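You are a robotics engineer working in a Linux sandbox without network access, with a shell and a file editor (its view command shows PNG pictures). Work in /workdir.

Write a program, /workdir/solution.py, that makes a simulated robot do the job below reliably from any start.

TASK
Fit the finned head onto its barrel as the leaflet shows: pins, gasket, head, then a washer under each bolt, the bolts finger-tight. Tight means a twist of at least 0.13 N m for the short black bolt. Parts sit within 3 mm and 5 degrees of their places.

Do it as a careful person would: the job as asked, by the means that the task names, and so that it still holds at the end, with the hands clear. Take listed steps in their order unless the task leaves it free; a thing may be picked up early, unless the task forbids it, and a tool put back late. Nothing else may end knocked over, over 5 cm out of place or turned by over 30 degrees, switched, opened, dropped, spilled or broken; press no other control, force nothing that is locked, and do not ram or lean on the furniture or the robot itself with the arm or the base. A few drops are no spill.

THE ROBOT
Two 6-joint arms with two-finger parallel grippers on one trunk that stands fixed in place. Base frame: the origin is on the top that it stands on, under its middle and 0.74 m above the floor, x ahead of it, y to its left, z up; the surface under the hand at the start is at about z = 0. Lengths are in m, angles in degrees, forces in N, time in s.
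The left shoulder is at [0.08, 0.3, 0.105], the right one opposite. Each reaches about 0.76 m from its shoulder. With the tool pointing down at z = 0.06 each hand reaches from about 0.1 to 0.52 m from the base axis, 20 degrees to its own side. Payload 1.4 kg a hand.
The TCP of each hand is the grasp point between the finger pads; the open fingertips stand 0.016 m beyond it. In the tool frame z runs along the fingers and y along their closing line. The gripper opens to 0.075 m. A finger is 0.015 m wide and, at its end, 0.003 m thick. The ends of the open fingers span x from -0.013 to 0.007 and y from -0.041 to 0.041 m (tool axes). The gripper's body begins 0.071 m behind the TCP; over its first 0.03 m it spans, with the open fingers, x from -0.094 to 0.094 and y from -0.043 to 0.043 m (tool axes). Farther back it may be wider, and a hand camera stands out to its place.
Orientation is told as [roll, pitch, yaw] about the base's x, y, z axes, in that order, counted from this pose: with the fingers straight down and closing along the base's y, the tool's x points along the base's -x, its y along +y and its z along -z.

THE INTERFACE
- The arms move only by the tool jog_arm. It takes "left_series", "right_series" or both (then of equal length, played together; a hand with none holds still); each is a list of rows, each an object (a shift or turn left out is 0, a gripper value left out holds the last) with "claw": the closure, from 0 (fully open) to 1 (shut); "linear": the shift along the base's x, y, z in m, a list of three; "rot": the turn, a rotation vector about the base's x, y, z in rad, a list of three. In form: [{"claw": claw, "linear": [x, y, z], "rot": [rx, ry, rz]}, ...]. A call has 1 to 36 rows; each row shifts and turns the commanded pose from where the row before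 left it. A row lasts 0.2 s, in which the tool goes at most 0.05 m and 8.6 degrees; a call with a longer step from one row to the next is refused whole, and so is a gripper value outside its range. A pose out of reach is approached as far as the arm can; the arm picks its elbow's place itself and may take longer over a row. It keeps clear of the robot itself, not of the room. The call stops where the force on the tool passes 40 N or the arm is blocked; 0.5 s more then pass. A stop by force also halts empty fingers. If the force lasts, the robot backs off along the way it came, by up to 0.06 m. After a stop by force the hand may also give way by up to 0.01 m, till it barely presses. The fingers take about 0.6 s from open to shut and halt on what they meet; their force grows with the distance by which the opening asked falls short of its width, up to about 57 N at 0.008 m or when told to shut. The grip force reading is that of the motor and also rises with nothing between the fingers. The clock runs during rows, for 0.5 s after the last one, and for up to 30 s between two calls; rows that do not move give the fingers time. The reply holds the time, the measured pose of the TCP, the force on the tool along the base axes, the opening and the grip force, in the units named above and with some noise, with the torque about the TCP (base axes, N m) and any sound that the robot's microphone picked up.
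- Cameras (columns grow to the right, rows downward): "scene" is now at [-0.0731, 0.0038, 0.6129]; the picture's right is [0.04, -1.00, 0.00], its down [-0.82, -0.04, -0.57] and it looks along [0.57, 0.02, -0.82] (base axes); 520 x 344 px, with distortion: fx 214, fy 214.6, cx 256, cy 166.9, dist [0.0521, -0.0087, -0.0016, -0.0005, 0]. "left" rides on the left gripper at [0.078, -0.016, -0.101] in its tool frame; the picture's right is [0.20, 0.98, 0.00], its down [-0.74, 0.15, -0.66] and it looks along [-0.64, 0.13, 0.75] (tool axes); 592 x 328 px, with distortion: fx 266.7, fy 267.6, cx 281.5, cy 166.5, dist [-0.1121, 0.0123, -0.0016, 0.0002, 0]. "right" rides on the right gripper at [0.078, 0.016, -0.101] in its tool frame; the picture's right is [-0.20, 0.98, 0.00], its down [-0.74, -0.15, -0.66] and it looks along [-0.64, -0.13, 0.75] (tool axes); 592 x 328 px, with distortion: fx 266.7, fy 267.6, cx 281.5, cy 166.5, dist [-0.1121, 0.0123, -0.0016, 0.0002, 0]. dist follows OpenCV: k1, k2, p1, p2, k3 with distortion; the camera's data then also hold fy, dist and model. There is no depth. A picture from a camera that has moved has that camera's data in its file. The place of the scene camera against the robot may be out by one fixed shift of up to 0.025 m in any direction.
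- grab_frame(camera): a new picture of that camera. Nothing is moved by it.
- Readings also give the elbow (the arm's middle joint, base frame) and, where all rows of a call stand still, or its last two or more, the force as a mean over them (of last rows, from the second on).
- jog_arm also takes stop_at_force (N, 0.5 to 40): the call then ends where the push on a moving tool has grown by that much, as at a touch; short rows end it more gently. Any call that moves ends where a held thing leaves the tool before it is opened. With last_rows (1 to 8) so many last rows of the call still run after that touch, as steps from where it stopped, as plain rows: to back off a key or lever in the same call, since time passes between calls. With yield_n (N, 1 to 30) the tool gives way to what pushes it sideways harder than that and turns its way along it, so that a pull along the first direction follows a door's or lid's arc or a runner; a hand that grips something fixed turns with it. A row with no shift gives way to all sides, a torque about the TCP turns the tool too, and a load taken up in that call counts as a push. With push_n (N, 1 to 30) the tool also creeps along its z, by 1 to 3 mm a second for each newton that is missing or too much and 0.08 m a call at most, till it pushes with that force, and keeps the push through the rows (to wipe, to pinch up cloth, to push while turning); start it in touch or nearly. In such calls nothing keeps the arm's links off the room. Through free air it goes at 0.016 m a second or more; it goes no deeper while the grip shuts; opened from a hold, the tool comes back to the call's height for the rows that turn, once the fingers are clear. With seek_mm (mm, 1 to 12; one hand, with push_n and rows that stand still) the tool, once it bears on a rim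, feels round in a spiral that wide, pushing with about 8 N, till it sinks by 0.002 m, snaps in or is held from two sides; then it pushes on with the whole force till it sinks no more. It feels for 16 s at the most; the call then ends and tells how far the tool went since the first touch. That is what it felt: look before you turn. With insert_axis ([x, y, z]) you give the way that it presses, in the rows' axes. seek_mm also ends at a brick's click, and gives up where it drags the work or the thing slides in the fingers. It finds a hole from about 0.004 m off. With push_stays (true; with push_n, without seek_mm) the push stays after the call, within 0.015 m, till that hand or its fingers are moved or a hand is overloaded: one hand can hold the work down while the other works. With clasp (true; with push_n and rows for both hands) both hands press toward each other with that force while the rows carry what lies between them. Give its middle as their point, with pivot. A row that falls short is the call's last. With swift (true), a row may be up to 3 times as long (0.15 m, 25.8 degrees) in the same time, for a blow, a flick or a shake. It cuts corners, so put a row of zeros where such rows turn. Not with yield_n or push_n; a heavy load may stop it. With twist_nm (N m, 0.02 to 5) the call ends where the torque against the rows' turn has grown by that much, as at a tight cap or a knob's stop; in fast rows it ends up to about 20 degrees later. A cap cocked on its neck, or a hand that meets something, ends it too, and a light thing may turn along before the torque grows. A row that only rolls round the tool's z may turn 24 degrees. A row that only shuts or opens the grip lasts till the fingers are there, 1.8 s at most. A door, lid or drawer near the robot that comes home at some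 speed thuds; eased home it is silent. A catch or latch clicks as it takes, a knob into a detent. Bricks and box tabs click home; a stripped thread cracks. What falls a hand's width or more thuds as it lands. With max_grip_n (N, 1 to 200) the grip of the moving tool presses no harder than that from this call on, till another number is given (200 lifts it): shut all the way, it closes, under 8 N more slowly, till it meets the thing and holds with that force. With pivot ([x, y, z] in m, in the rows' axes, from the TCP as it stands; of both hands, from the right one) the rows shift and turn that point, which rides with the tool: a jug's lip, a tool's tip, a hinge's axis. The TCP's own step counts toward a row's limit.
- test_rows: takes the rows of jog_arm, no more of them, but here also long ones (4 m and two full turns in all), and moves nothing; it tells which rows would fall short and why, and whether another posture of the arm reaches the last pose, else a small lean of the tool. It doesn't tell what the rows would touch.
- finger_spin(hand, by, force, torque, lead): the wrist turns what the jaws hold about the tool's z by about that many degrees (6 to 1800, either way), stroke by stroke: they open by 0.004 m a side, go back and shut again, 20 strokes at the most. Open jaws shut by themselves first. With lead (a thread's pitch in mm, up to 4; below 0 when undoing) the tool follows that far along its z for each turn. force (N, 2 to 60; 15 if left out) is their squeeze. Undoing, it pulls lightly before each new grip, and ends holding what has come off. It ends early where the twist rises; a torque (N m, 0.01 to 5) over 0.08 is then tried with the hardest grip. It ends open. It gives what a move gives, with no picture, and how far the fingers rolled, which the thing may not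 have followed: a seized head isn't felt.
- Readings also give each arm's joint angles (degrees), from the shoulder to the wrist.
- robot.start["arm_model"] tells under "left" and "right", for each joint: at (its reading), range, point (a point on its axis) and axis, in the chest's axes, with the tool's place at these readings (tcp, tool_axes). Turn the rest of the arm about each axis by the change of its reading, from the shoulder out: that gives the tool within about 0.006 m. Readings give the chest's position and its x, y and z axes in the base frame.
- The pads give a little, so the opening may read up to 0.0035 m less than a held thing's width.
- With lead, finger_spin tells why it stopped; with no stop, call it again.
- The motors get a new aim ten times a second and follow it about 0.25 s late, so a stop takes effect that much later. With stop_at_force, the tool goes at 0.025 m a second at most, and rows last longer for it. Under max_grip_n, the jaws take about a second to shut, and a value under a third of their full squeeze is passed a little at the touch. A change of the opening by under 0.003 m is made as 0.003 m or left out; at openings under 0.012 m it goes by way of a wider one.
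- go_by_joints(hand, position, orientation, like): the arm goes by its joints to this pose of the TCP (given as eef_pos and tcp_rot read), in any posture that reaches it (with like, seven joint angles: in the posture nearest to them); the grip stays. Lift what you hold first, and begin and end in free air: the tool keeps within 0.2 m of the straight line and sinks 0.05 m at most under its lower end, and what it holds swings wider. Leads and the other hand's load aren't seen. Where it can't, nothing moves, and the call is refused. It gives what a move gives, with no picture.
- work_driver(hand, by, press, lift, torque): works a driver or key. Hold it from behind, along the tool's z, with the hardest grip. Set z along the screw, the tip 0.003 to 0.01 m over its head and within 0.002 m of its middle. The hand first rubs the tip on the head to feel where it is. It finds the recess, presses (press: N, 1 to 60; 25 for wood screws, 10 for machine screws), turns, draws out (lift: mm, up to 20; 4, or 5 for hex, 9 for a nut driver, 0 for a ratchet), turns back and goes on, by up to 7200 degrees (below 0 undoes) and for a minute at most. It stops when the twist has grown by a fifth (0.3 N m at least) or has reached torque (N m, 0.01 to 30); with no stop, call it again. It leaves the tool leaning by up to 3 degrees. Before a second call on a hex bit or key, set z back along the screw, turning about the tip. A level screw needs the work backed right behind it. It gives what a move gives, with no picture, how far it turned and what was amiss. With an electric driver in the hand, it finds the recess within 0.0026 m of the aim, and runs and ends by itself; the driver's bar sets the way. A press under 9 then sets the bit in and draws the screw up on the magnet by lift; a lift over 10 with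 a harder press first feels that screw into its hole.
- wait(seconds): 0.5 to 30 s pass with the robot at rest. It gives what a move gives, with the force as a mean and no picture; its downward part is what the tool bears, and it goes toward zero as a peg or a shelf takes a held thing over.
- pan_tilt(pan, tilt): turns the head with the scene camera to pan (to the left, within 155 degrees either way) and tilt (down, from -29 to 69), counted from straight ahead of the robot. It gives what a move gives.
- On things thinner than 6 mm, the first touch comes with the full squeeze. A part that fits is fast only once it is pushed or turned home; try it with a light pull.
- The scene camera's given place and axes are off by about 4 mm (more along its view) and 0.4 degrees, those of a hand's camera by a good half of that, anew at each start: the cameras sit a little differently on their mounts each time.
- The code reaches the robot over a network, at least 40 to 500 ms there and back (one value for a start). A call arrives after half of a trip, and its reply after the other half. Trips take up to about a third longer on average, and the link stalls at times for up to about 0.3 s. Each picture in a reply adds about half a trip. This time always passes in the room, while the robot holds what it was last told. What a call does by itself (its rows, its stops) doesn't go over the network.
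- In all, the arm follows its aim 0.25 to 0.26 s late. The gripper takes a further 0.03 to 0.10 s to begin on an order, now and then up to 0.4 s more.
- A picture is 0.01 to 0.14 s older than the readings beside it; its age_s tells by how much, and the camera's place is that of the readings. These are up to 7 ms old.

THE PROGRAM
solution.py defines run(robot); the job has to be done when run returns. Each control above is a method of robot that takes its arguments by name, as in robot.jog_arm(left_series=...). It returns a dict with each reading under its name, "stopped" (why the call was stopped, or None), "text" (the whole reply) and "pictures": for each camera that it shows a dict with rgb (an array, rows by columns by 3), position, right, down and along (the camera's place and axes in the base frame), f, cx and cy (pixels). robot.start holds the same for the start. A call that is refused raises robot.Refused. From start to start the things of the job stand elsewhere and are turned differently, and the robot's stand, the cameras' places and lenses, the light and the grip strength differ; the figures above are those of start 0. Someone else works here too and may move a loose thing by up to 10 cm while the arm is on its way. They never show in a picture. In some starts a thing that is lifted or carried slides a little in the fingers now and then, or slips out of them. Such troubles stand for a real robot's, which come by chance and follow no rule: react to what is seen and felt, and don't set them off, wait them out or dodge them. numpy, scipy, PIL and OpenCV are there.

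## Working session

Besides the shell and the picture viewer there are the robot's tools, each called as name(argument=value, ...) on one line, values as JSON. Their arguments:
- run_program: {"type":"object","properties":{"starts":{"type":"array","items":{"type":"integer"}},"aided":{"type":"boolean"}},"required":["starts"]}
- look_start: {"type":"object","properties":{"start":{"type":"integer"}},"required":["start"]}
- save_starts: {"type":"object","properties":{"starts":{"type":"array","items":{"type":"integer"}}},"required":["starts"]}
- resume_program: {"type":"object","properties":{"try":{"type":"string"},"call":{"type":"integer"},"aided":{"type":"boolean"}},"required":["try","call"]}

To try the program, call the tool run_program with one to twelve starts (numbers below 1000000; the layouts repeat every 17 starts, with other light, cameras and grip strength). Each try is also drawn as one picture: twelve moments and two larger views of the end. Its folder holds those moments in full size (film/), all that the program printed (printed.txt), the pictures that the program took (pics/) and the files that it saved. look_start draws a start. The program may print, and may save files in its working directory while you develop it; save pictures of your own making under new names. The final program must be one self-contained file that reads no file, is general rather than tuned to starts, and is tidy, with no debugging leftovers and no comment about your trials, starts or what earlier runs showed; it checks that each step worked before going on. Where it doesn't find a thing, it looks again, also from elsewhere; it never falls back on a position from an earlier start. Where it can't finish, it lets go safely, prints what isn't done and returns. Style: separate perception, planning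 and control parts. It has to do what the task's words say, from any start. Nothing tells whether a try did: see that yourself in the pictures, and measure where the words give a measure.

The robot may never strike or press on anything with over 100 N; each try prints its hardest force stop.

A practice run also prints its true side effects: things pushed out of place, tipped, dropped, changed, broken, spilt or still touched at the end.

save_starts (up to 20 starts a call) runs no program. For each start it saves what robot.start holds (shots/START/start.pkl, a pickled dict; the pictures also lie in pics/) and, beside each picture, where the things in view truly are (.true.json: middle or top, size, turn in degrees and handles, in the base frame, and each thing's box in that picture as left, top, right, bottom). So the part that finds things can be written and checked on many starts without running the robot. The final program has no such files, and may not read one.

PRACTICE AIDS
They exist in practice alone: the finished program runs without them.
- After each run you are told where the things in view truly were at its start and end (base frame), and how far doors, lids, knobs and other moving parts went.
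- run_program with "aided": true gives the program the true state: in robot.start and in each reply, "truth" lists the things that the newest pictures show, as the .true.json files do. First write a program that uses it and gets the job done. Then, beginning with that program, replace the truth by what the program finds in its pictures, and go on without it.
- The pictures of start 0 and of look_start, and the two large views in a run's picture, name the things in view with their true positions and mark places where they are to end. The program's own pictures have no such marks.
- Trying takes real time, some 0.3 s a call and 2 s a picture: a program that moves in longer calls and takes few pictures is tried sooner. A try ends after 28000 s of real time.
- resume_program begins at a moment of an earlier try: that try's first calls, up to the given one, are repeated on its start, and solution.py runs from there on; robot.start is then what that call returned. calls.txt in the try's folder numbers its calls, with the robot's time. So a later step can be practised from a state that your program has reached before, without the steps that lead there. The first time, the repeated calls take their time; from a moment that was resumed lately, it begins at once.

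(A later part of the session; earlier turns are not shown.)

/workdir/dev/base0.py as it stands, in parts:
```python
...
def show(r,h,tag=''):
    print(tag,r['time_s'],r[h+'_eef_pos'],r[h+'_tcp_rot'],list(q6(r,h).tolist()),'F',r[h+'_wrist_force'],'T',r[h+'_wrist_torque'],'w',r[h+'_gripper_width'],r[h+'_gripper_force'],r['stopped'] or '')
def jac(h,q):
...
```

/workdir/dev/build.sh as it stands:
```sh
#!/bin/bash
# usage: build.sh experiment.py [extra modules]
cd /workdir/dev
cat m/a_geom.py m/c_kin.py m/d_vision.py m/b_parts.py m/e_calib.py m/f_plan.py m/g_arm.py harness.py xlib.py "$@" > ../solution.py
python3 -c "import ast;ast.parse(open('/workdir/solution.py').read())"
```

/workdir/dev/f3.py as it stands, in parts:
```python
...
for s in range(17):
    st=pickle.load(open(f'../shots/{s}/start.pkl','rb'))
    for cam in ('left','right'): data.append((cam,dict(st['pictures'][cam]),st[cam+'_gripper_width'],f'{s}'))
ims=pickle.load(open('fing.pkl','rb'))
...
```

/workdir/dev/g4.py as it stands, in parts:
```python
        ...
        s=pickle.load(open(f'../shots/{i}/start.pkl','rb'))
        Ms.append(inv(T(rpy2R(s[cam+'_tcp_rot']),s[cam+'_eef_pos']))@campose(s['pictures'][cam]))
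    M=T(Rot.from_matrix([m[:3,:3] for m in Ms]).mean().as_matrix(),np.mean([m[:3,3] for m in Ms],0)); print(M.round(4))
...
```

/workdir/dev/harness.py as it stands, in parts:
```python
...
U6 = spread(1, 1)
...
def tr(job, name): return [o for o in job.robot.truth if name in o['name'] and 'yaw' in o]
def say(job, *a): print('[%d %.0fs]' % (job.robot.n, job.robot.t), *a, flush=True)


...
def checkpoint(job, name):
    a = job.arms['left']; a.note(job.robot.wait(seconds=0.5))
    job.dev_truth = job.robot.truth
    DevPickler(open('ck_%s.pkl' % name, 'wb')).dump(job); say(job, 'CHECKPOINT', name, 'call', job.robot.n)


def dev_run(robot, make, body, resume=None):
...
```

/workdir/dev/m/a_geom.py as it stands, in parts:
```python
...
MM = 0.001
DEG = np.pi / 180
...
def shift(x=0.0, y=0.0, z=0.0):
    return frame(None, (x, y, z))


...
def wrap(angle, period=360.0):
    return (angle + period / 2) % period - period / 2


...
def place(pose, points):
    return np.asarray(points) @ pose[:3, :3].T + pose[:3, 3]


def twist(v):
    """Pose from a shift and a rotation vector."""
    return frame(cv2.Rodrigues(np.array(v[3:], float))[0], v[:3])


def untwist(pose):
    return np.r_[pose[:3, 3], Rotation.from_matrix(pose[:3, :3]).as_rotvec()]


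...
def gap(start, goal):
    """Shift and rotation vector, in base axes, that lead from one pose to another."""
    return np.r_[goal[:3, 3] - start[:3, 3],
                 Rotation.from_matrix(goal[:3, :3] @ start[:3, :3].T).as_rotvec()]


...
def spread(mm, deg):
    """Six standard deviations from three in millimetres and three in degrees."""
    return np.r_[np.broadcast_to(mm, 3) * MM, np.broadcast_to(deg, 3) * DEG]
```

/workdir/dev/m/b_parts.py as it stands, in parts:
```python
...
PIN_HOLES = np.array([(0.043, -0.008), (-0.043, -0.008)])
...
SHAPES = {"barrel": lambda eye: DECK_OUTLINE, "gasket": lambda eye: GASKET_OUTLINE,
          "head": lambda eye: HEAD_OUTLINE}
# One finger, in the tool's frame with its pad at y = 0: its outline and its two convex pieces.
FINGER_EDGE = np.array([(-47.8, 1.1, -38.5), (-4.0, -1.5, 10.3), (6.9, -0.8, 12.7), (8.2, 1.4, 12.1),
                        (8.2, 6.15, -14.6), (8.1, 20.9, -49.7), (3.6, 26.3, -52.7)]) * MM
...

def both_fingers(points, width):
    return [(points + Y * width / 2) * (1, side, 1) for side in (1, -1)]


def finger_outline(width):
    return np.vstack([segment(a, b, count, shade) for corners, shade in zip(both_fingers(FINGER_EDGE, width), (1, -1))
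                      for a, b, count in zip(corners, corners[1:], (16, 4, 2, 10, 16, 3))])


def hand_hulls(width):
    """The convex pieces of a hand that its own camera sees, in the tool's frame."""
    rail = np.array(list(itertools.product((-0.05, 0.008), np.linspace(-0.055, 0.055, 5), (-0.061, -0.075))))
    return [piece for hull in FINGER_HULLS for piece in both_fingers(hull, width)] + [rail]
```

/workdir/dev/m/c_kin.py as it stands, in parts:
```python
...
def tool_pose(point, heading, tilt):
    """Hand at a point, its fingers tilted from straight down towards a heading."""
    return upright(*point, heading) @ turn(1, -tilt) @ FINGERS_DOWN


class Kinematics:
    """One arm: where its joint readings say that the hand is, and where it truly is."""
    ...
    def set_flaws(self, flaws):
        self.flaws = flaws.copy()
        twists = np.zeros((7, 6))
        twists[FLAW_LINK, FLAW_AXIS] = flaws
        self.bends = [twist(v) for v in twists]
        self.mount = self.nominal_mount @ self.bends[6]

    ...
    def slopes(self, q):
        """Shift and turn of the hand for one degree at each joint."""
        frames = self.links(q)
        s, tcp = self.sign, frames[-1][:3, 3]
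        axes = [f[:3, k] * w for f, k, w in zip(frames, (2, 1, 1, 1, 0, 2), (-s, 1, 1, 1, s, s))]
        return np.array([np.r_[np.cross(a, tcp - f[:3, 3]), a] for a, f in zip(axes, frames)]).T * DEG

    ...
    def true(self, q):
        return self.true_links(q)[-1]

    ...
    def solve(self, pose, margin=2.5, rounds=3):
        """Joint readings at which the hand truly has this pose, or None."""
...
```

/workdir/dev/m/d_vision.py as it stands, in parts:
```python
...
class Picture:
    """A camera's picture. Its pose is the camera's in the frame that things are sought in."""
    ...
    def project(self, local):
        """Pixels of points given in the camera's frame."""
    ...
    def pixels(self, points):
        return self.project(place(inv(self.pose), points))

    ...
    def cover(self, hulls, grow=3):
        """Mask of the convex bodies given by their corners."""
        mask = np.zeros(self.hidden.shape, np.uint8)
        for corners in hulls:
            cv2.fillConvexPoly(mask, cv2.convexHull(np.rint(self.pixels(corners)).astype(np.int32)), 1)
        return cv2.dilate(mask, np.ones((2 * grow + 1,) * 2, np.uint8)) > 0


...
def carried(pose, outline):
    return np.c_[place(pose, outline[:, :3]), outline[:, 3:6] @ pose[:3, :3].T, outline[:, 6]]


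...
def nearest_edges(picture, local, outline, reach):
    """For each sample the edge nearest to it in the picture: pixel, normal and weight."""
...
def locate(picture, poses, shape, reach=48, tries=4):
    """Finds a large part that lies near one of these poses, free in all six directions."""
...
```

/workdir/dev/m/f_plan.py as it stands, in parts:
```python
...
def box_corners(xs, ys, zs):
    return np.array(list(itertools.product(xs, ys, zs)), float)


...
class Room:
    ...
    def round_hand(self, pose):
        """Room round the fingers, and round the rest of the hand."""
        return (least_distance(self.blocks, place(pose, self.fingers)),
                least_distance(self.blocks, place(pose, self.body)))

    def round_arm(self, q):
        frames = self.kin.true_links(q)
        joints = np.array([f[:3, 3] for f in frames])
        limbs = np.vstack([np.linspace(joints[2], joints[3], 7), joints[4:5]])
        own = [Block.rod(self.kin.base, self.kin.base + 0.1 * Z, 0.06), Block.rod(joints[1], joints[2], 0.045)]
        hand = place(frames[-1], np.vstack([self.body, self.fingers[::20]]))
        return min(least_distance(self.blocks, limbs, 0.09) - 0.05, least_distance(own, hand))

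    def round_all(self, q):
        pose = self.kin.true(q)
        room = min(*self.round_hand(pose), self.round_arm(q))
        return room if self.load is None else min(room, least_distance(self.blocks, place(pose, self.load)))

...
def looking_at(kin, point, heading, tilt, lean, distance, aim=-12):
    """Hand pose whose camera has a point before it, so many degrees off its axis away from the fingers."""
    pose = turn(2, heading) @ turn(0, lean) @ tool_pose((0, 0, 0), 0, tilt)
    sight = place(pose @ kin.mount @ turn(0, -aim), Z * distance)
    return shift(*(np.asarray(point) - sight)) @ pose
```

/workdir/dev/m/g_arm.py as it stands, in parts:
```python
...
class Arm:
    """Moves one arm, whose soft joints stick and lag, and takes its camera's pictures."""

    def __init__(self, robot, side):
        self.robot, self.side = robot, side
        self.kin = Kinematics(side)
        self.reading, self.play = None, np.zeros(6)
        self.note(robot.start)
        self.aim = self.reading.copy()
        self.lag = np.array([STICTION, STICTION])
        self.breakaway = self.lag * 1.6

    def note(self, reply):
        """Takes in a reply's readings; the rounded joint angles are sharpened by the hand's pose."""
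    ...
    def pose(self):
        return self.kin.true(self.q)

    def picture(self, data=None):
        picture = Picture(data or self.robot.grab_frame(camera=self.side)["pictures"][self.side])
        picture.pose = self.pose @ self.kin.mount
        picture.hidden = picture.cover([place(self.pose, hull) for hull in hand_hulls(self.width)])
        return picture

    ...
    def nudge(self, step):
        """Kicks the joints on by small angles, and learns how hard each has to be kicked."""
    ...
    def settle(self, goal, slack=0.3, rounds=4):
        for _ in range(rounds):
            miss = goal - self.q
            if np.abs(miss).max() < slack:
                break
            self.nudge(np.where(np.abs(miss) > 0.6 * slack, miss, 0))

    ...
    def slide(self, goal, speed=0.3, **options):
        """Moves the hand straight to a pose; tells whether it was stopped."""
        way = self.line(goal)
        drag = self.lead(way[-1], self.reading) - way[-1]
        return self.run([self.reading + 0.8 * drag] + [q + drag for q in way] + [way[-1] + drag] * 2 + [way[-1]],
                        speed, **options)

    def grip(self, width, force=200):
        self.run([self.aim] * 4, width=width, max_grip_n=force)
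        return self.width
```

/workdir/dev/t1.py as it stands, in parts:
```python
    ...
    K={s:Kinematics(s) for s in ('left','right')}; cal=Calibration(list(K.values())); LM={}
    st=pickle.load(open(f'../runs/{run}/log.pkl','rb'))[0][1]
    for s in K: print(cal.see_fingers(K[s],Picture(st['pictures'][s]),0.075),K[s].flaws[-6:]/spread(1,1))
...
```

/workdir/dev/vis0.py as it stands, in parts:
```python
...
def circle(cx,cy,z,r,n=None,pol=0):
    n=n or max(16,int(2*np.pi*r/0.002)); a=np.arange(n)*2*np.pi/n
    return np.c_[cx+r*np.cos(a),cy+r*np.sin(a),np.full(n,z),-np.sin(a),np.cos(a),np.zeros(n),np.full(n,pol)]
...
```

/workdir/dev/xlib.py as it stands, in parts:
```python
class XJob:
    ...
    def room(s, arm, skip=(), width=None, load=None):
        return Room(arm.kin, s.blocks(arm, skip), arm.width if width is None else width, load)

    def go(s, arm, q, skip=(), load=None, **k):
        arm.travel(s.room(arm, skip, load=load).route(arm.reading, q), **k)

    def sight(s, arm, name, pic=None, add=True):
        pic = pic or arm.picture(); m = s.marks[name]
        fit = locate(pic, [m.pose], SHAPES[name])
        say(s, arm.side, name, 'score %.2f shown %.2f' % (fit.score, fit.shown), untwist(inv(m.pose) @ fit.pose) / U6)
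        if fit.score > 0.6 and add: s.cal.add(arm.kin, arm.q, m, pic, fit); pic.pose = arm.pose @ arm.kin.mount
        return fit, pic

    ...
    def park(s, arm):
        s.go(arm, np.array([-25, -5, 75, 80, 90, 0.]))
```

View /workdir/v/a.png

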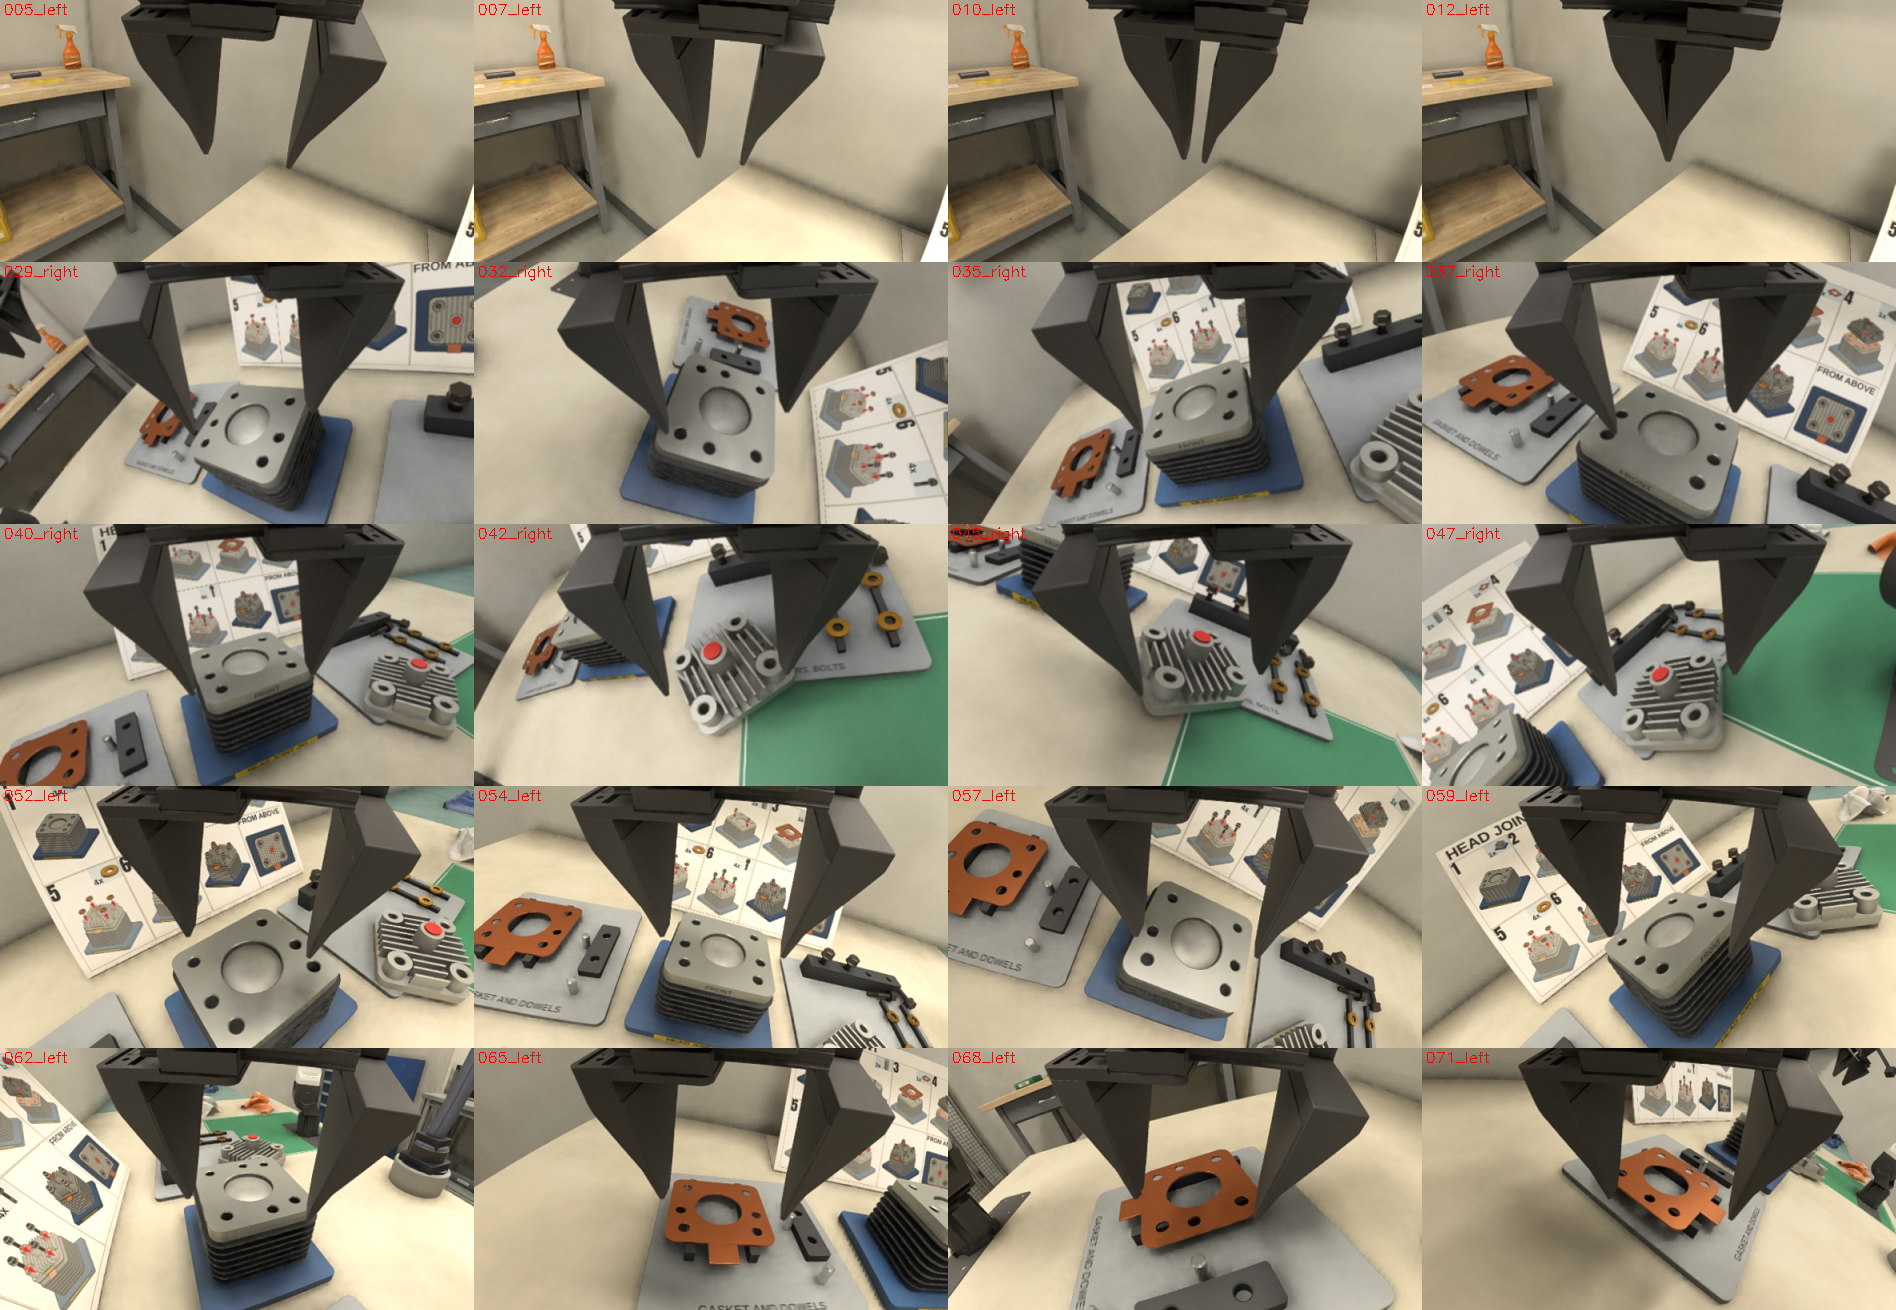

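```bash
cd /workdir/dev; cat > lib.py <<'E'
import pickle,time,sys,glob,json
for f in 'a_geom c_kin d_vision b_parts e_calib f_plan g_arm'.split(): exec(compile(open(f'/workdir/dev/m/{f}.py').read(),f,'exec'))
np.set_printoptions(precision=2,suppress=True,linewidth=220); U6=spread(1,1)
def rundir(run): return glob.glob(f'/workdir/runs/{run}*')[0]
def log(run): return pickle.load(open(rundir(run)+'/log.pkl','rb'))
def shots(run,cam=None):
    out=[]
    for name,k,r,x in log(run):
        if name=='grab_frame' and (cam is None or k['camera']==cam):
            c=k['camera']; p=Picture(r['pictures'][c]); p.n=x['n']; p.cam=c; p.truth=r.get('truth'); p.x=x
            if c in x:
                p.kin=Kinematics(c); p.kin.set_flaws(x[c][1]); p.q=x[c][0]; p.w=x[c][2]; p.tool=p.kin.true(p.q); p.pose=p.tool@p.kin.mount
                p.hidden=p.cover([place(p.tool,h) for h in hand_hulls(p.w)])
            out.append(p)
    return out
def save(f,im): cv2.imwrite(f if '/' in f else '/workdir/v/'+f,im[...,::-1] if im.ndim==3 else im)
def grid(ims,cols):
    ims=list(ims); h=max(i.shape[0] for i in ims); w=max(i.shape[1] for i in ims)
    ims=[np.pad(i,((0,h-i.shape[0]),(0,w-i.shape[1]),(0,0))) for i in ims]
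    while len(ims)%cols: ims.append(np.zeros_like(ims[0]))
    return np.vstack([np.hstack(ims[i:i+cols]) for i in range(0,len(ims),cols)])
def crop(p,centre,half=50,sc=4,pts=(),gamma=1,label=None,flip=True):
    c=np.rint(p.pixels(np.array(centre)) if len(centre)==3 else centre).astype(int); hx,hy=np.broadcast_to(half,2)
    im=cv2.warpAffine(p.rgb,np.array([[sc,0,(hx-c[0]+.5)*sc-.5],[0,sc,(hy-c[1]+.5)*sc-.5]],float),(int(2*hx*sc),int(2*hy*sc)),flags=cv2.INTER_CUBIC)
    if gamma!=1: im=(255*(im/255.)**gamma).astype(np.uint8)
    for P,col in zip(pts,[(0,255,0),(255,0,255),(0,255,255),(255,255,0)]*3):
        if len(P)==0: continue
        uv=p.pixels(np.array(P)[:,:3]) if np.shape(P)[1]>2 else np.array(P)
        for u,v in (uv-c+[hx+.5,hy+.5])*sc-.5:
            if abs(u)<1e4 and abs(v)<1e4: cv2.circle(im,(int(round(u)),int(round(v))),1 if sc>=4 else 0,col,-1)
    if flip and getattr(p,'cam','')!='scene': im=im[::-1,::-1].copy()
    cv2.putText(im,str(label if label is not None else getattr(p,'n','')),(3,14),0,0.5,(255,0,0),1)
    return im
def outl(p,pose,shape): return carried(pose,shape(place(inv(pose),p.pose[:3,3])))
def motion(run,n0=0,n1=10**9,side=None):
    for name,k,r,x in log(run)[1:]:
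        if n0<=x['n']<=n1 and 'time_s' in r and name!='grab_frame':
            for s in ([side] if side else [a for a in ('left','right') if a+'_series' in k or k.get('hand')==a]):
                print(x['n'],name,r['time_s'],s,np.array(r[s+'_eef_pos'])*1000,r[s+'_tcp_rot'],'F',r[s+'_wrist_force'],'w',r[s+'_gripper_width'],r[s+'_gripper_force'],r['stopped'] or '')
E
cat > f4.py <<'E'
exec(open('lib.py').read())
data=[]; keys=[]
def add(key,p,w):
    if key not in keys: keys.append(key)
    p.pose=np.eye(4); p.hidden[:]=False; data.append((keys.index(key),key[1],p,w))
for s in range(17):
    st=pickle.load(open(f'../shots/{s}/start.pkl','rb'))
    for cam in ('left','right'): add((s,cam),Picture(st['pictures'][cam]),0.075)
for s in (6,2):
    for p in shots(f'009_start{s}')[:10]:
        if p.w>0.02: add((s,p.cam),p,p.w)
K={c:Kinematics(c) for c in ('left','right')}
V0=FINGER_EDGE.copy(); V=V0.copy(); n=len(keys); Xs=np.zeros((n,6)); sg=spread((1.7,1.4,3),.15)
def model(V,w):
    global FINGER_EDGE; FINGER_EDGE=V; return finger_outline(w)
for it,reach in enumerate((14,12,10,8,6,4,3,3,2,2,2,2,2,2)):
    Hs=np.zeros((21+6*n,)*2); g=np.zeros(21+6*n); rr=[]
    for k,c,p,w in data:
        M=lambda x:inv(K[c].nominal_mount@twist(x)); tg,nn,ww,_=nearest_edges(p,M(Xs[k]),model(V,w),reach)
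        if w<0.06: ww[:16]*=w>0.04; ww[51:67]*=w>0.04; ww*=4
        f=lambda v,x:((p.project(place(M(x),model(v,w)[:,:3]))-tg)*nn).sum(1); r=f(V,Xs[k]); ww=ww/(1+(r/(0.25*reach))**2)/0.3**2/4
        J=np.stack([(f(V+1e-6*e.reshape(7,3),Xs[k])-r)/1e-6 for e in np.eye(21)]+[(f(V,Xs[k]+1e-6*e)-r)/1e-6 for e in np.eye(6)],1)
        i=np.r_[:21,21+6*k:27+6*k]; Hs[np.ix_(i,i)]+=(J.T*ww)@J; g[i]+=(J.T*ww)@r; rr.append(np.median(np.abs(r)))
    W=1/np.r_[[0.003 if it>3 else 1e-5]*21,np.tile(sg,n)]**2; d=-np.linalg.solve(Hs+np.diag(W),g+W*np.r_[(V-V0).ravel(),Xs.ravel()]); V+=d[:21].reshape(7,3); Xs+=d[21:].reshape(n,6)
print(V*1000); print(np.array(rr)); print('mean',Xs.mean(0)/U6,Xs.std(0)/U6, Xs[::2].mean(0)/U6)
E
python3 f4.py
```

```text
[[-50.5    2.16 -36.02]
 [ -6.29  -0.46  13.13]
 [  5.32   0.14  15.27]
 [  6.22   2.62  15.24]
 [  6.4    7.43 -12.55]
 [  6.51  22.36 -48.46]
 [  3.28  26.32 -52.48]]
[0.12 0.09 0.1  0.17 0.11 0.13 0.13 0.17 0.12 0.13 0.15 0.19 0.12 0.13 0.13 0.09 0.12 0.11 0.14 0.12 0.09 0.14 0.1  0.12 0.14 0.12 0.1  0.16 0.18 0.1  0.12 0.11 0.14 0.14 0.1  0.11 0.17 0.14 0.17 0.13 0.1  0.11 0.14
 0.11 0.13 0.12]
mean [ 0.19  0.   -0.56  0.01  0.06  0.05] [1.55 1.21 2.82 0.08 0.07 0.11] [ 0.21 -0.11  0.01 -0.01  0.03  0.05]
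```

```bash
cd /workdir/dev; python3 - <<'E'
s=open('m/b_parts.py').read()
a=s.index('FINGER_EDGE ='); b=s.index('def both_fingers')
s=s[:a]+'''FINGER_EDGE = np.array([(-50.5, 2.16, -36.0), (-6.29, -0.46, 13.13), (5.32, 0.14, 15.27), (6.22, 2.62, 15.24),
                        (6.4, 7.43, -12.55), (6.51, 22.36, -48.46), (3.28, 26.32, -52.48)]) * MM
FINGER_HULLS = [np.array([(6.5, 0, 15.5), (6.5, 2.7, 15.5), (-6.5, 0, 13.5), (-6.5, 2.7, 13.5), (7, 7.5, -12),
                          (7, 0, -12), (-29, 0, -12), (-25, 7, -12)]) * MM,
                np.array([(7, 7.5, -12), (7, 0, -12), (-29, 0, -12), (-25, 7, -12), (7, 25, -54), (7, 26, -66),
                          (7, 0, -71), (-64, 0, -52), (-55, 24, -52), (-64, 0, -71), (-55, 24, -71)]) * MM]


'''+s[b:]
open('m/b_parts.py','w').write(s)
E
cat >> xlib.py <<'E'

    def best(s, arm, point, tilts, skip=(), width=0.03, at=(0, 0, 0.010), headings=None, up=(0.03,), load=None):
        kin = arm.kin; room = s.room(arm, skip, width, load); az = np.arctan2(*(np.array(point) - kin.base)[1::-1]) / DEG; C = []
        for t in tilts:
            for h in (az + np.arange(-110, 111, 10) if headings is None else headings):
                P = tool_pose(point, h, t) @ shift(*-np.array(at)); q = kin.solve(P, 4)
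                if q is None or any(kin.solve(shift(0, 0, u) @ P, 3) is None for u in up): continue
                f, b = room.round_hand(P); c = min(f + 0.004, b - 0.004, room.round_arm(q), 0.012)
                C.append((c - 2e-5 * abs(wrap(h - az)) - 1e-4 * abs(t - tilts[0]), h, t, P, f, b))
        c = max(C, key=lambda c: c[0]); say(s, 'best', arm.side, 'head %.0f az %.0f tilt %.0f room %.1f %.1f' % (c[1], az, c[2], c[4] * 1e3, c[5] * 1e3), kin.solve(c[3]))
        return c[3]

    def st(s, arm, tag, goal=None):
        r = arm.reply
        say(s, tag, arm.side, arm.pose[:3, 3] * 1e3, *(() if goal is None else ('err', gap(goal, arm.pose) / U6)), 'F', arm.force, 'T', arm.torque, 'w', arm.width, r[arm.side + '_gripper_force'])
        extra = [l for l in r['text'].split('\n') if not l.startswith(('left_', 'right_', 'time_s', 'chest', 'head pan'))]
        if extra: print('      |', ' '.join(extra))

    def watch(s, arm, point, avoid=(), heading=None, dist=0.17, tilt=25):
        kin = arm.kin; room = s.room(arm); room.blocks += list(avoid); az = np.arctan2(*(np.array(point) - kin.base)[1::-1]) / DEG; C = []
        for d in (dist, dist + 0.03, dist + 0.06, dist + 0.1):
            for h in np.arange(-60, 61, 15):
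                for t in (tilt, tilt - 15, tilt + 10):
                    q = kin.solve(looking_at(kin, point, az + h, t, 0, d, -10), 4)
                    if q is not None and room.round_all(q) > 0.02: C.append((d + 3e-4 * abs(wrap(az + h - (az if heading is None else heading))) + 3e-4 * abs(t - tilt), q))
        s.go(arm, min(C, key=lambda c: c[0])[1])

    def show(s, *names):
        for n in names: say(s, n, *[(o['centre'], o['yaw'], o['tilt']) for o in tr(s, n)])
E
cat > x2.py <<'E'


def body(j):
    L, R = j.arms['left'], j.arms['right']
    pin = j.things['locating pin'][0]
    P = j.best(L, np.array(pin['centre']) + (0, 0, 0.007), [20], [pin], 0.028)
    j.go(L, L.kin.solve(shift(0, 0, 0.03) @ P), width=0.028); j.st(L, 'above', shift(0, 0, 0.03) @ P); L.picture()
    L.slide(P); j.st(L, 'down', P); L.settle(L.kin.solve(P)); j.st(L, 'settled', P); L.picture()
    L.grip(0); j.st(L, 'grip', P); L.picture(); j.show('pin')
    held = inv(L.pose) @ shift(*pin['centre'][:2], 0.008)
    L.slide(shift(0, 0, 0.03) @ P); L.picture(); j.show('pin')
    hole = place(j.marks['barrel'].pose, (*PIN_HOLES[1], 0)); 
    if hole[1] < j.marks['barrel'].pose[1, 3]: hole = place(j.marks['barrel'].pose, (*PIN_HOLES[0], 0))
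    G = j.best(L, hole, [20], [pin], 0.01, at=held[:3, 3]); j.G = G; j.held = held
    j.go(L, L.kin.solve(shift(0, 0, 0.02) @ G), skip=[pin], load=place(held, [(0, 0, 0)]))
    H = shift(0, 0, 0.004) @ G
    L.slide(H); j.st(L, 'hover', H)
    for k in range(6):
        miss = L.kin.solve(H) - L.q; L.nudge(np.where(np.abs(miss) > 0.1, miss, 0)); print(miss, L.breakaway); j.st(L, 'nudged', H)
    j.sight(L, 'barrel'); j.st(L, 'seen', H); j.show('pin')
    j.watch(R, hole); j.sight(R, 'barrel', add=False)
    checkpoint(j, 'hover')
    q = L.reading + (0, 3.5, 0, 0, 0, 0)
    L.run([q] * 3, 0.05, stop_at_force=10); j.st(L, 'push', G); L.picture(); R.picture(); j.show('pin', 'barrel')
    L.note(j.robot.jog_arm(left_series=[{}] * 4, push_n=10, seek_mm=4, insert_axis=[0, 0, -1])); j.st(L, 'seek', G); L.picture(); R.picture(); j.show('pin', 'barrel')
    L.aim = L.reading.copy(); L.grip(0.025); L.picture(); j.show('pin')
    L.slide(shift(0, 0, 0.03) @ G); L.picture(); R.picture(); j.show('pin', 'barrel')


def run(robot): dev_run(robot, XJob, body, '/workdir/runs/009_start6/ck_cal.pkl')
E
./build.sh x2.py
```

```text
(no output)
```

resume_program(try="009_start6", call=57, aided=true)

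```text
start 6: the program ran to its end; ended at 185 s after 35 calls; force stops 0; side effects: none; picture: runs/010_start6/film.png
truly, at the start (base frame, m): finned cylinder barrel middle [0.358, 0.019, 0.045], turned -90.0 degrees; locating pin middle [0.31, 0.172, 0.02], turned 119.0 degrees; locating pin middle [0.378, 0.196, 0.02], turned 69.0 degrees; copper head gasket middle [0.367, 0.279, 0.023], turned -81.0 degrees; finned cylinder head middle [0.277, -0.178, 0.036], turned 123.0 degrees; thick washer middle [0.313, -0.297, 0.018], turned -90.0 degrees; thick washer middle [0.313, -0.347, 0.018], turned -90.0 degrees; thick washer middle [0.373, -0.297, 0.018], turned -90.0 degrees; thick washer middle [0.373, -0.347, 0.018], turned -90.0 degrees; short black bolt middle [0.443, -0.166, 0.037], turned -90.0 degrees; short black bolt middle [0.443, -0.216, 0.037], turned -90.0 degrees; short black bolt middle [0.431, -0.366, 0.016], turned -52.0 degrees; short black bolt middle [0.419, -0.3, 0.016], turned 3.0 degrees; gasket board middle [0.371, 0.244, 0.011], turned -81.0 degrees; bolt board middle [0.368, -0.241, 0.019], turned -90.0 degrees; leaflet middle [0.625, -0.025, 0.133], turned -91.0 degrees
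truly, at the end (base frame, m): finned cylinder barrel middle [0.358, 0.019, 0.045], turned -90.0 degrees; locating pin middle [0.35, 0.062, 0.09], turned 107.0 degrees; locating pin middle [0.378, 0.196, 0.02], turned 69.0 degrees; copper head gasket middle [0.367, 0.279, 0.023], turned -81.0 degrees; finned cylinder head middle [0.277, -0.178, 0.036], turned 123.0 degrees; thick washer middle [0.313, -0.297, 0.018], turned -90.0 degrees; thick washer middle [0.313, -0.347, 0.018], turned -90.0 degrees; thick washer middle [0.373, -0.297, 0.018], turned -90.0 degrees; thick washer middle [0.373, -0.347, 0.018], turned -90.0 degrees; short black bolt middle [0.443, -0.166, 0.037], turned -90.0 degrees; short black bolt middle [0.443, -0.216, 0.037], turned -90.0 degrees; short black bolt middle [0.431, -0.366, 0.016], turned -52.0 degrees; short black bolt middle [0.419, -0.3, 0.016], turned 3.0 degrees; gasket board middle [0.371, 0.244, 0.011], turned -81.0 degrees; leaflet middle [0.625, -0.025, 0.133], turned -91.0 degrees; bolt board middle [0.368, -0.241, 0.019], turned -90.0 degrees
```

```bash
cd /workdir; cat runs/010_start6/out.txt; cd dev; cat > v1.py <<'E'
exec(open('lib.py').read())
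S=shots(sys.argv[1]); a=sys.argv[2:]
ims=[]
L=log(sys.argv[1])
for p in S:
    side=a[0] if a else 'left'
    k=Kinematics(side); k.set_flaws(p.x[side][1]); c=place(k.true(p.x[side][0]),(0,0,0.015))
    if len(a)>2 and not int(a[2])<=p.n<=int(a[3]): continue
    h=int(a[1]) if len(a)>1 else 50
    ims.append(crop(p,c,h,200/h,label=f'{p.n} {p.cam}',gamma=0.8))
save('a.png',grid(ims,4))
E
python3 v1.py 010
```

```text
[57 0s] best left head -27 az -27 tilt 20 room 11.6 40.0 [ 27.88  -6.81 130.64  32.89  88.85   1.52]
[58 122s] above left [307.82 173.17  65.14] err [ 0.87 -0.39 -1.26  0.03  0.51  0.18] F [ 0.8  0.1 -0.7] T [ 0.    0.02 -0.01] w 0.0281 0.1
      | left joints allow a turn about the tool's z of: [120.0, -120.0]
[60 125s] down left [305.99 174.03  35.69] err [-0.96  0.47 -0.7   0.25  0.72  0.08] F [ 0.6 -0.6  1.3] T [0.07 0.02 0.  ] w 0.0281 0.0
      | left joints allow a turn about the tool's z of: [120.0, -120.0]
[64 130s] settled left [309.39 171.39  39.46] err [ 2.43 -2.17  3.07 -0.51 -0.58  0.03] F [ 0.  -0.3  0.4] T [ 0.02 -0.01  0.  ] w 0.0281 0.1
      | left joints allow a turn about the tool's z of: [120.0, -120.0]
[66 132s] grip left [309.4  171.4   39.28] err [ 2.44 -2.16  2.89 -0.49 -0.55  0.02] F [-0.4  0.   0.8] T [-0.02 -0.02 -0.03] w 0.0085 59.5
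      | left joints allow a turn about the tool's z of: [120.0, -120.0]
[67 132s] pin ([0.31, 0.171, 0.021], 119.0, 1) ([0.378, 0.196, 0.02], 69.0, 0)
[69 135s] pin ([0.306, 0.173, 0.047], 119.0, 1) ([0.378, 0.196, 0.02], 69.0, 0)
[69 135s] best left head -39 az -39 tilt 20 room 14.5 40.0 [40.07 11.15 92.19 53.12 88.61  1.56]
[71 141s] hover left [350.23  62.79 122.5 ] err [ 0.5   1.93 -2.7   0.37  0.59  0.37] F [ 1.8 -0.3  0.4] T [ 0.01 -0.02  0.02] w 0.0085 58.9
      | left joints allow a turn about the tool's z of: [120.0, -120.0]
[ 0.32 -0.44  0.02 -0.27  0.07 -0.07] [[0.64 1.68 1.29 1.2  1.04 0.88]
 [0.64 1.71 1.29 0.99 1.04 0.88]]
[72 143s] nudged left [349.88  60.39 124.04] err [ 0.16 -0.47 -1.16 -0.01  0.14  0.05] F [ 0.1 -0.5  0.2] T [ 0.04 -0.03  0.01] w 0.0085 59.5
      | left joints allow a turn about the tool's z of: [120.0, -120.0]
[-0.   -0.18 -0.03  0.11  0.07 -0.08] [[0.64 1.68 1.29 1.13 1.04 0.88]
 [0.64 1.84 1.29 0.99 1.04 0.88]]
[73 144s] nudged left [349.43  60.74 124.13] err [-0.3  -0.12 -1.07  0.05  0.22  0.08] F [-0.5 -1.2  0.2] T [ 0.01 -0.05 -0.01] w 0.0085 59.1
      | left joints allow a turn about the tool's z of: [120.0, -120.0]
[-0.   -0.15 -0.03 -0.02  0.07 -0.11] [[0.64 1.68 1.29 1.13 1.04 0.88]
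 [0.64 1.97 1.29 0.99 1.04 0.8 ]]
[74 146s] nudged left [349.44  60.83 124.13] err [-0.29 -0.03 -1.07  0.08  0.2  -0.01] F [0.9 0.4 0.4] T [-0.02  0.02  0.  ] w 0.0085 58.9
      | left joints allow a turn about the tool's z of: [120.0, -120.0]
[-0.   -0.14 -0.04 -0.02  0.07 -0.01] [[0.64 1.68 1.29 1.13 1.04 0.88]
 [0.64 2.03 1.29 0.99 1.04 0.8 ]]
[75 147s] nudged left [349.33  60.8  124.61] err [-0.39 -0.06 -0.6   0.02  0.17 -0.05] F [-0.3  0.4  0.1] T [ 0.03 -0.03  0.  ] w 0.0085 59.7
      | left joints allow a turn about the tool's z of: [120.0, -120.0]
[-0.   -0.07 -0.03 -0.04  0.11  0.01] [[0.64 1.68 1.29 1.13 1.13 0.88]
 [0.64 2.03 1.29 0.99 1.04 0.8 ]]
[76 148s] nudged left [349.29  60.84 124.59] err [-0.43 -0.02 -0.61  0.02  0.17 -0.05] F [-1.2 -0.2 -0.4] T [-0.05  0.    0.04] w 0.0085 58.7
      | left joints allow a turn about the tool's z of: [120.0, -120.0]
[-0.   -0.06 -0.04 -0.04  0.11  0.02] [[0.64 1.68 1.29 1.13 1.1  0.88]
 [0.64 2.03 1.29 0.99 1.04 0.8 ]]
[77 150s] nudged left [349.52  60.98 124.9 ] err [-0.21  0.12 -0.3   0.05  0.07 -0.03] F [-0.2  0.1 -0.6] T [0.01 0.01 0.04] w 0.0085 58.8
      | left joints allow a turn about the tool's z of: [120.0, -120.0]
[78 150s] left barrel score 0.83 shown 0.85 [-0.03  1.34 -0.55  0.21 -0.47 -0.02]
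[78 150s] seen left [349.36  60.94 125.03] err [-0.37  0.08 -0.17  0.11  0.09 -0.06] F [-0.2  0.1 -0.6] T [0.01 0.01 0.04] w 0.0085 58.8
      | left joints allow a turn about the tool's z of: [120.0, -120.0]
[78 150s] pin ([0.349, 0.061, 0.106], 107.0, 1) ([0.378, 0.196, 0.02], 69.0, 0)
[80 155s] right barrel score 0.80 shown 0.99 [-0.75  0.63 -1.55 -0.04 -0.12  0.19]
[81 157s] CHECKPOINT hover call 81
[82 160s] push left [350.77  61.12 109.39] err [  1.05   0.25 -11.81   1.88   1.81   0.07] F [-1.5  1.1 -0.3] T [-0.01  0.02  0.01] w 0.0085 59.1
      | left joints allow a turn about the tool's z of: [60.0, -120.0]
[84 160s] pin ([0.35, 0.062, 0.091], 107.0, 3) ([0.378, 0.196, 0.02], 69.0, 0)
[84 160s] barrel ([0.358, 0.019, 0.045], -90.0, 0)
[85 179s] seek left [351.03  59.77 107.71] err [  1.31  -1.09 -13.5    2.76   1.9   -0.01] F [-1.7  1.4  9.2] T [ 0.06 -0.01  0.04] w 0.0085 59.0
      | left joints allow a turn about the tool's z of: [40.0, -120.0] the left tool went since the first touch: [0.0001, -0.0004, 0.0]
[87 179s] pin ([0.35, 0.062, 0.09], 107.0, 4) ([0.378, 0.196, 0.02], 69.0, 0)
[87 179s] barrel ([0.358, 0.019, 0.045], -90.0, 0)
[89 181s] pin ([0.35, 0.062, 0.09], 107.0, 0) ([0.378, 0.196, 0.02], 69.0, 0)
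[92 184s] pin ([0.35, 0.062, 0.09], 107.0, 0) ([0.378, 0.196, 0.02], 69.0, 0)
[92 184s] barrel ([0.358, 0.019, 0.045], -90.0, 0)
[92 184s] end; real 69 s
```

View /workdir/v/a.png

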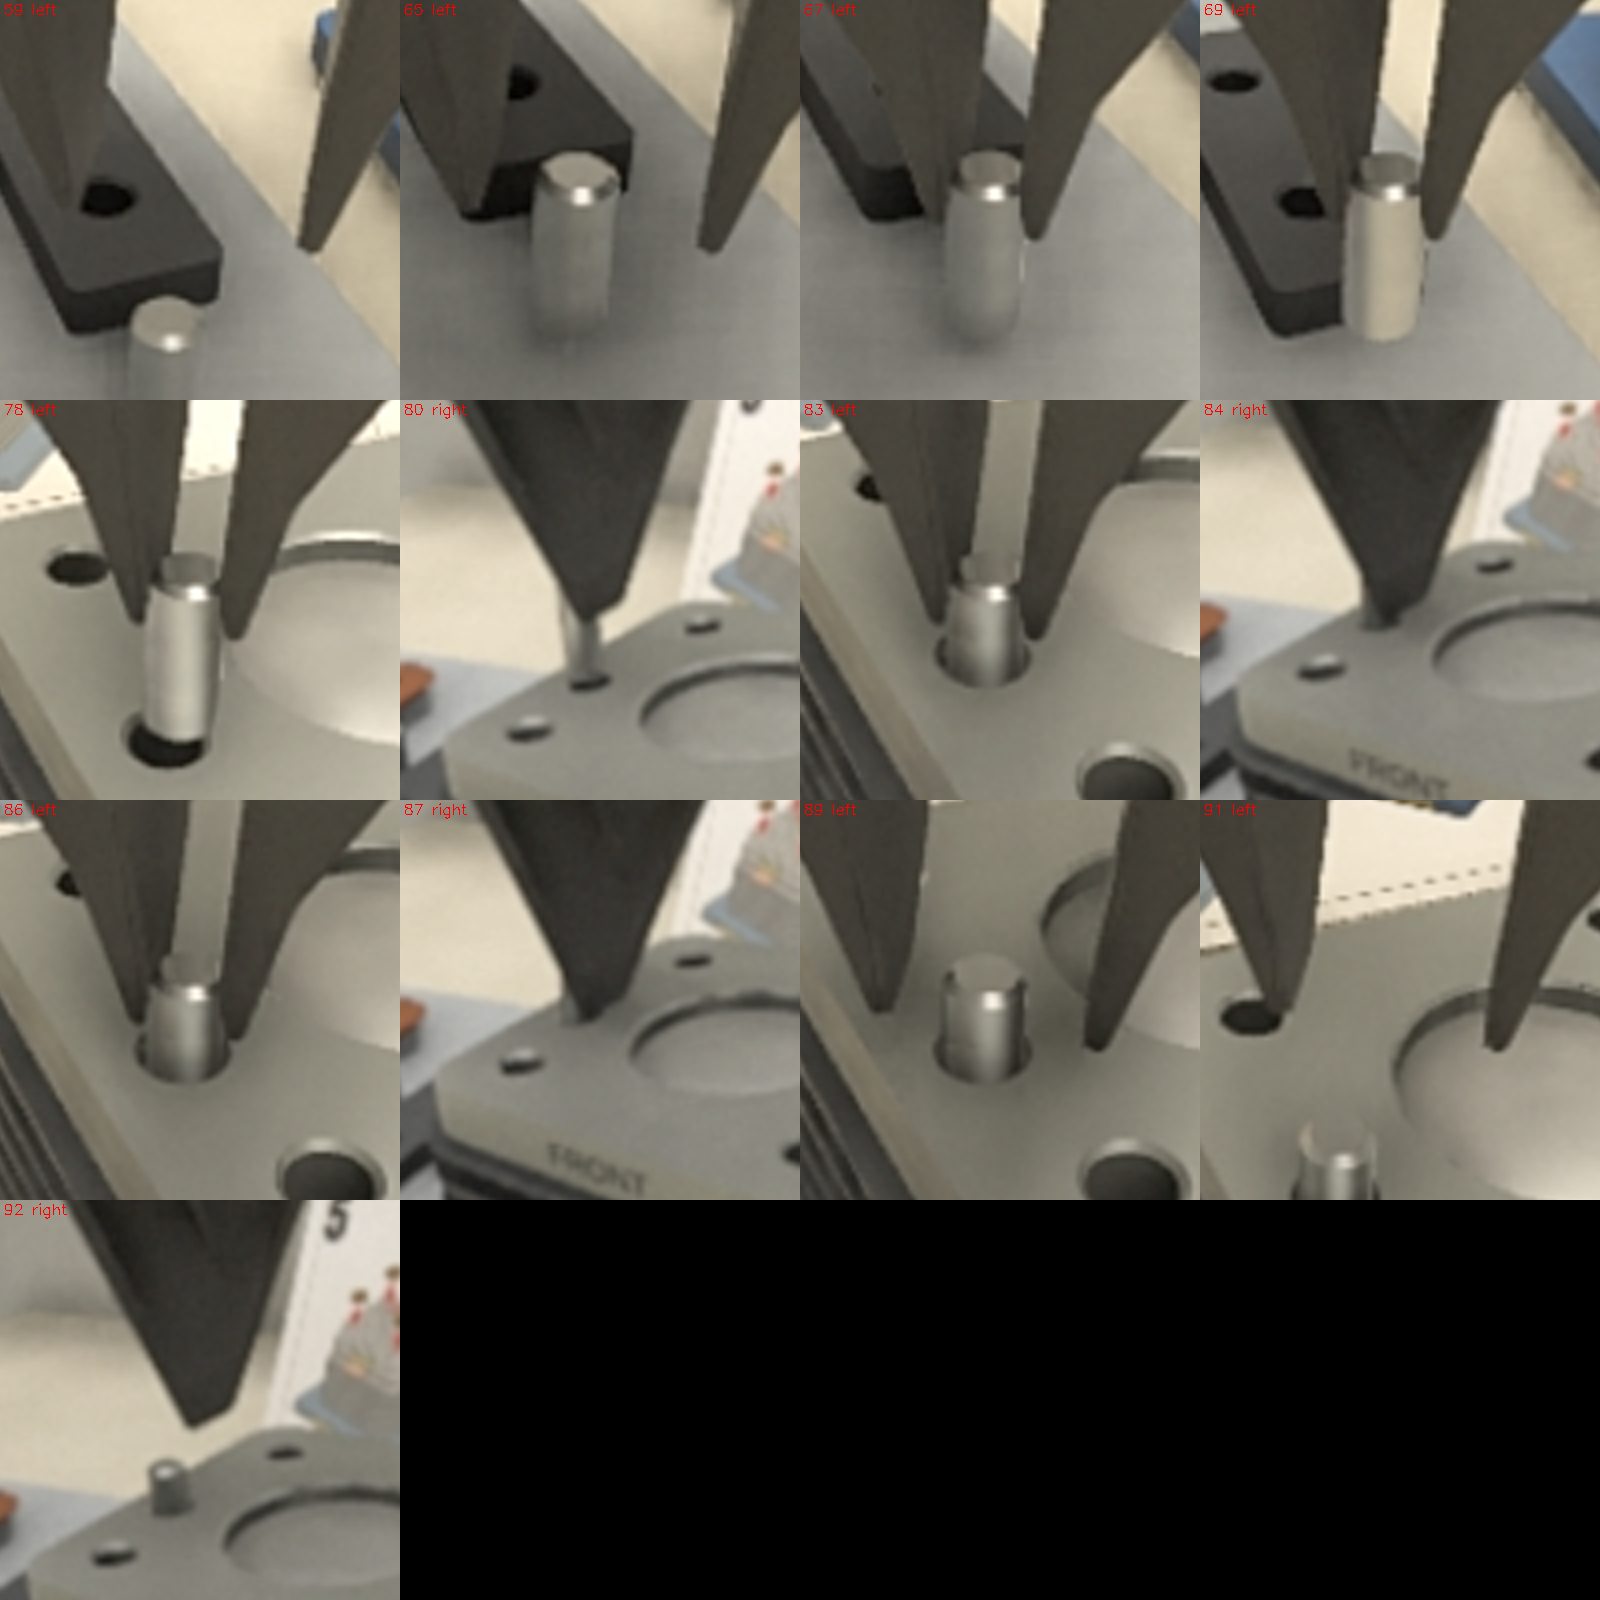

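```bash
cd /workdir/dev; cat >> xlib.py <<'E'

    def align(s, arm, goal, tol=0.5, ztol=1.5, rounds=8, at=(0, 0, 0.01)):
        for k in range(rounds):
            e = place(arm.pose, at) - place(goal, at); r = gap(goal, arm.pose)[3:] / DEG
            if norm(e[:2]) < tol * MM and abs(e[2]) < ztol * MM and np.abs(r).max() < 0.6: break
            miss = arm.kin.solve(goal, 0) - arm.q; arm.nudge(np.where(np.abs(miss) > 0.1, miss, 0))
        s.st(arm, 'aligned %d' % k, goal)

    def sink(s, arm, mm, force=10):
        J = arm.kin.slopes(arm.q); q = arm.reading + np.array([0, -mm * MM / J[2, 1] + arm.lag[0, 1], 0, 0, 0, 0])
        arm.run([q] * 3, 0.05, stop_at_force=force); s.st(arm, 'sunk')

    def pick(s, arm, P, width, skip=(), up=0.03, force=200):
        s.go(arm, arm.kin.solve(shift(0, 0, up) @ P), width=width); arm.picture()
        arm.slide(P); s.align(arm, P, 1.0); arm.picture(); arm.grip(0, force); s.st(arm, 'grip', P); arm.picture()

    def inhand(s, arm, name, held, pic=None):
        pic = pic or arm.picture(); fit = locate(pic, [arm.pose @ held], SHAPES[name], 24); new = inv(arm.pose) @ fit.pose
        say(s, 'inhand', name, 'score %.2f shown %.2f' % (fit.score, fit.shown), untwist(inv(held) @ new) / U6); return new
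E
sed -i "s/extra = \[l for l in r\['text'\].split('\\\\n') if not l.startswith(('left_', 'right_', 'time_s', 'chest', 'head pan'))\]/extra = [l for l in r['text'].split('\\\\n') if not l.startswith(('left_', 'right_', 'time_s', 'chest', 'head pan', 'left joints', 'right joints'))]/" xlib.py; grep -n "extra = " xlib.py
sed -i 's/self.breakaway = self.lag \* 1.6/self.breakaway = self.lag * 1.3/' m/g_arm.py
cat > x3.py <<'E'


def body(j):
    L, R = j.arms['left'], j.arms['right']; B = j.marks['barrel']
    def put_pin():
        j.sink(L, 16); L.grip(0.025); L.slide(shift(0, 0, 0.03) @ L.pose); L.picture(); j.show('pin')
    put_pin()
    del j.things['locating pin'][0]; pin = j.things['locating pin'][0]
    P = j.best(L, np.array(pin['centre']) + (0, 0, 0.007), [20], [pin], 0.026, at=(-0.002, 0, 0.009))
    j.pick(L, P, 0.026); held = inv(L.pose) @ shift(*pin['centre'][:2], 0.008)
    L.slide(shift(0, 0, 0.03) @ P); L.picture(); j.show('pin')
    hole = min([place(B.pose, (*h, 0)) for h in PIN_HOLES], key=lambda p: p[1])
    G = j.best(L, hole, [20], [pin], 0.01, at=held[:3, 3])
    j.go(L, L.kin.solve(shift(0, 0, 0.03) @ G), skip=[pin], load=place(held, [(0, 0, 0)]))
    H = shift(0, 0, 0.004) @ G; L.slide(H); j.align(L, H); j.sight(L, 'barrel'); j.show('pin'); put_pin()
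    j.things['locating pin'] = []; j.park(R)
    checkpoint(j, 'pins')
    # gasket
    Gk = j.marks['gasket']; C = []
    for (x, y, hd) in ((0.0414, -0.003, 90), (-0.0414, -0.003, 90), (0, 0.0394, 0), (0, 0.0394, 180)):
        for t in (15, 20, 10):
            rel = tool_pose((x, y, -0.001), hd, t) @ shift(0.002, 0, -0.0095)
            qs = [L.kin.solve(shift(0, 0, u) @ M @ rel, 4) for M, u in ((Gk.pose, 0), (Gk.pose, 0.03), (B.pose, 0.002), (B.pose, 0.035))]
            if all(q is not None for q in qs): C.append((max(abs(q[5]) for q in qs) + abs(t - 15) + 0.1 * y, rel))
    rel = min(C, key=lambda c: c[0])[1]; P = Gk.pose @ rel; print(rel)
    j.pick(L, P, 0.045, force=30); held = inv(L.pose) @ Gk.pose; held = j.inhand(L, 'gasket', held); j.show('head gasket')
    L.slide(shift(0, 0, 0.03) @ P); held = j.inhand(L, 'gasket', held); j.show('head gasket')
    goal = lambda z: shift(0, 0, z) @ B.pose @ inv(held)
    load = place(held, box_corners((-0.056, 0, 0.056), (-0.07, 0, 0.052), (-0.002,)))
    j.go(L, L.kin.solve(goal(0.035)), skip=['gasket'], load=load, speed=0.5); held = j.inhand(L, 'gasket', held)
    L.slide(goal(0.018)); j.align(L, goal(0.018)); j.inhand(L, 'gasket', held); j.show('head gasket')
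    j.watch(R, B.pose[:3, 3]); R.picture()
    checkpoint(j, 'gasket_hover')
    j.sink(L, 14, 8); j.inhand(L, 'gasket', held); R.picture(); j.show('head gasket', 'pin')
    L.grip(0.042); L.picture(); R.picture(); j.show('head gasket', 'pin')
    L.slide(shift(0, 0, 0.03) @ L.pose); L.grip(0.075); L.picture(); R.picture(); j.show('head gasket', 'pin', 'barrel')
    j.park(L); checkpoint(j, 'gasket')


def run(robot): dev_run(robot, XJob, body, '/workdir/runs/010_start6/ck_hover.pkl')
E
./build.sh x3.py
```

```text
82:        extra = [l for l in r['text'].split('\n') if not l.startswith(('left_', 'right_', 'time_s', 'chest', 'head pan', 'left joints', 'right joints'))]
```

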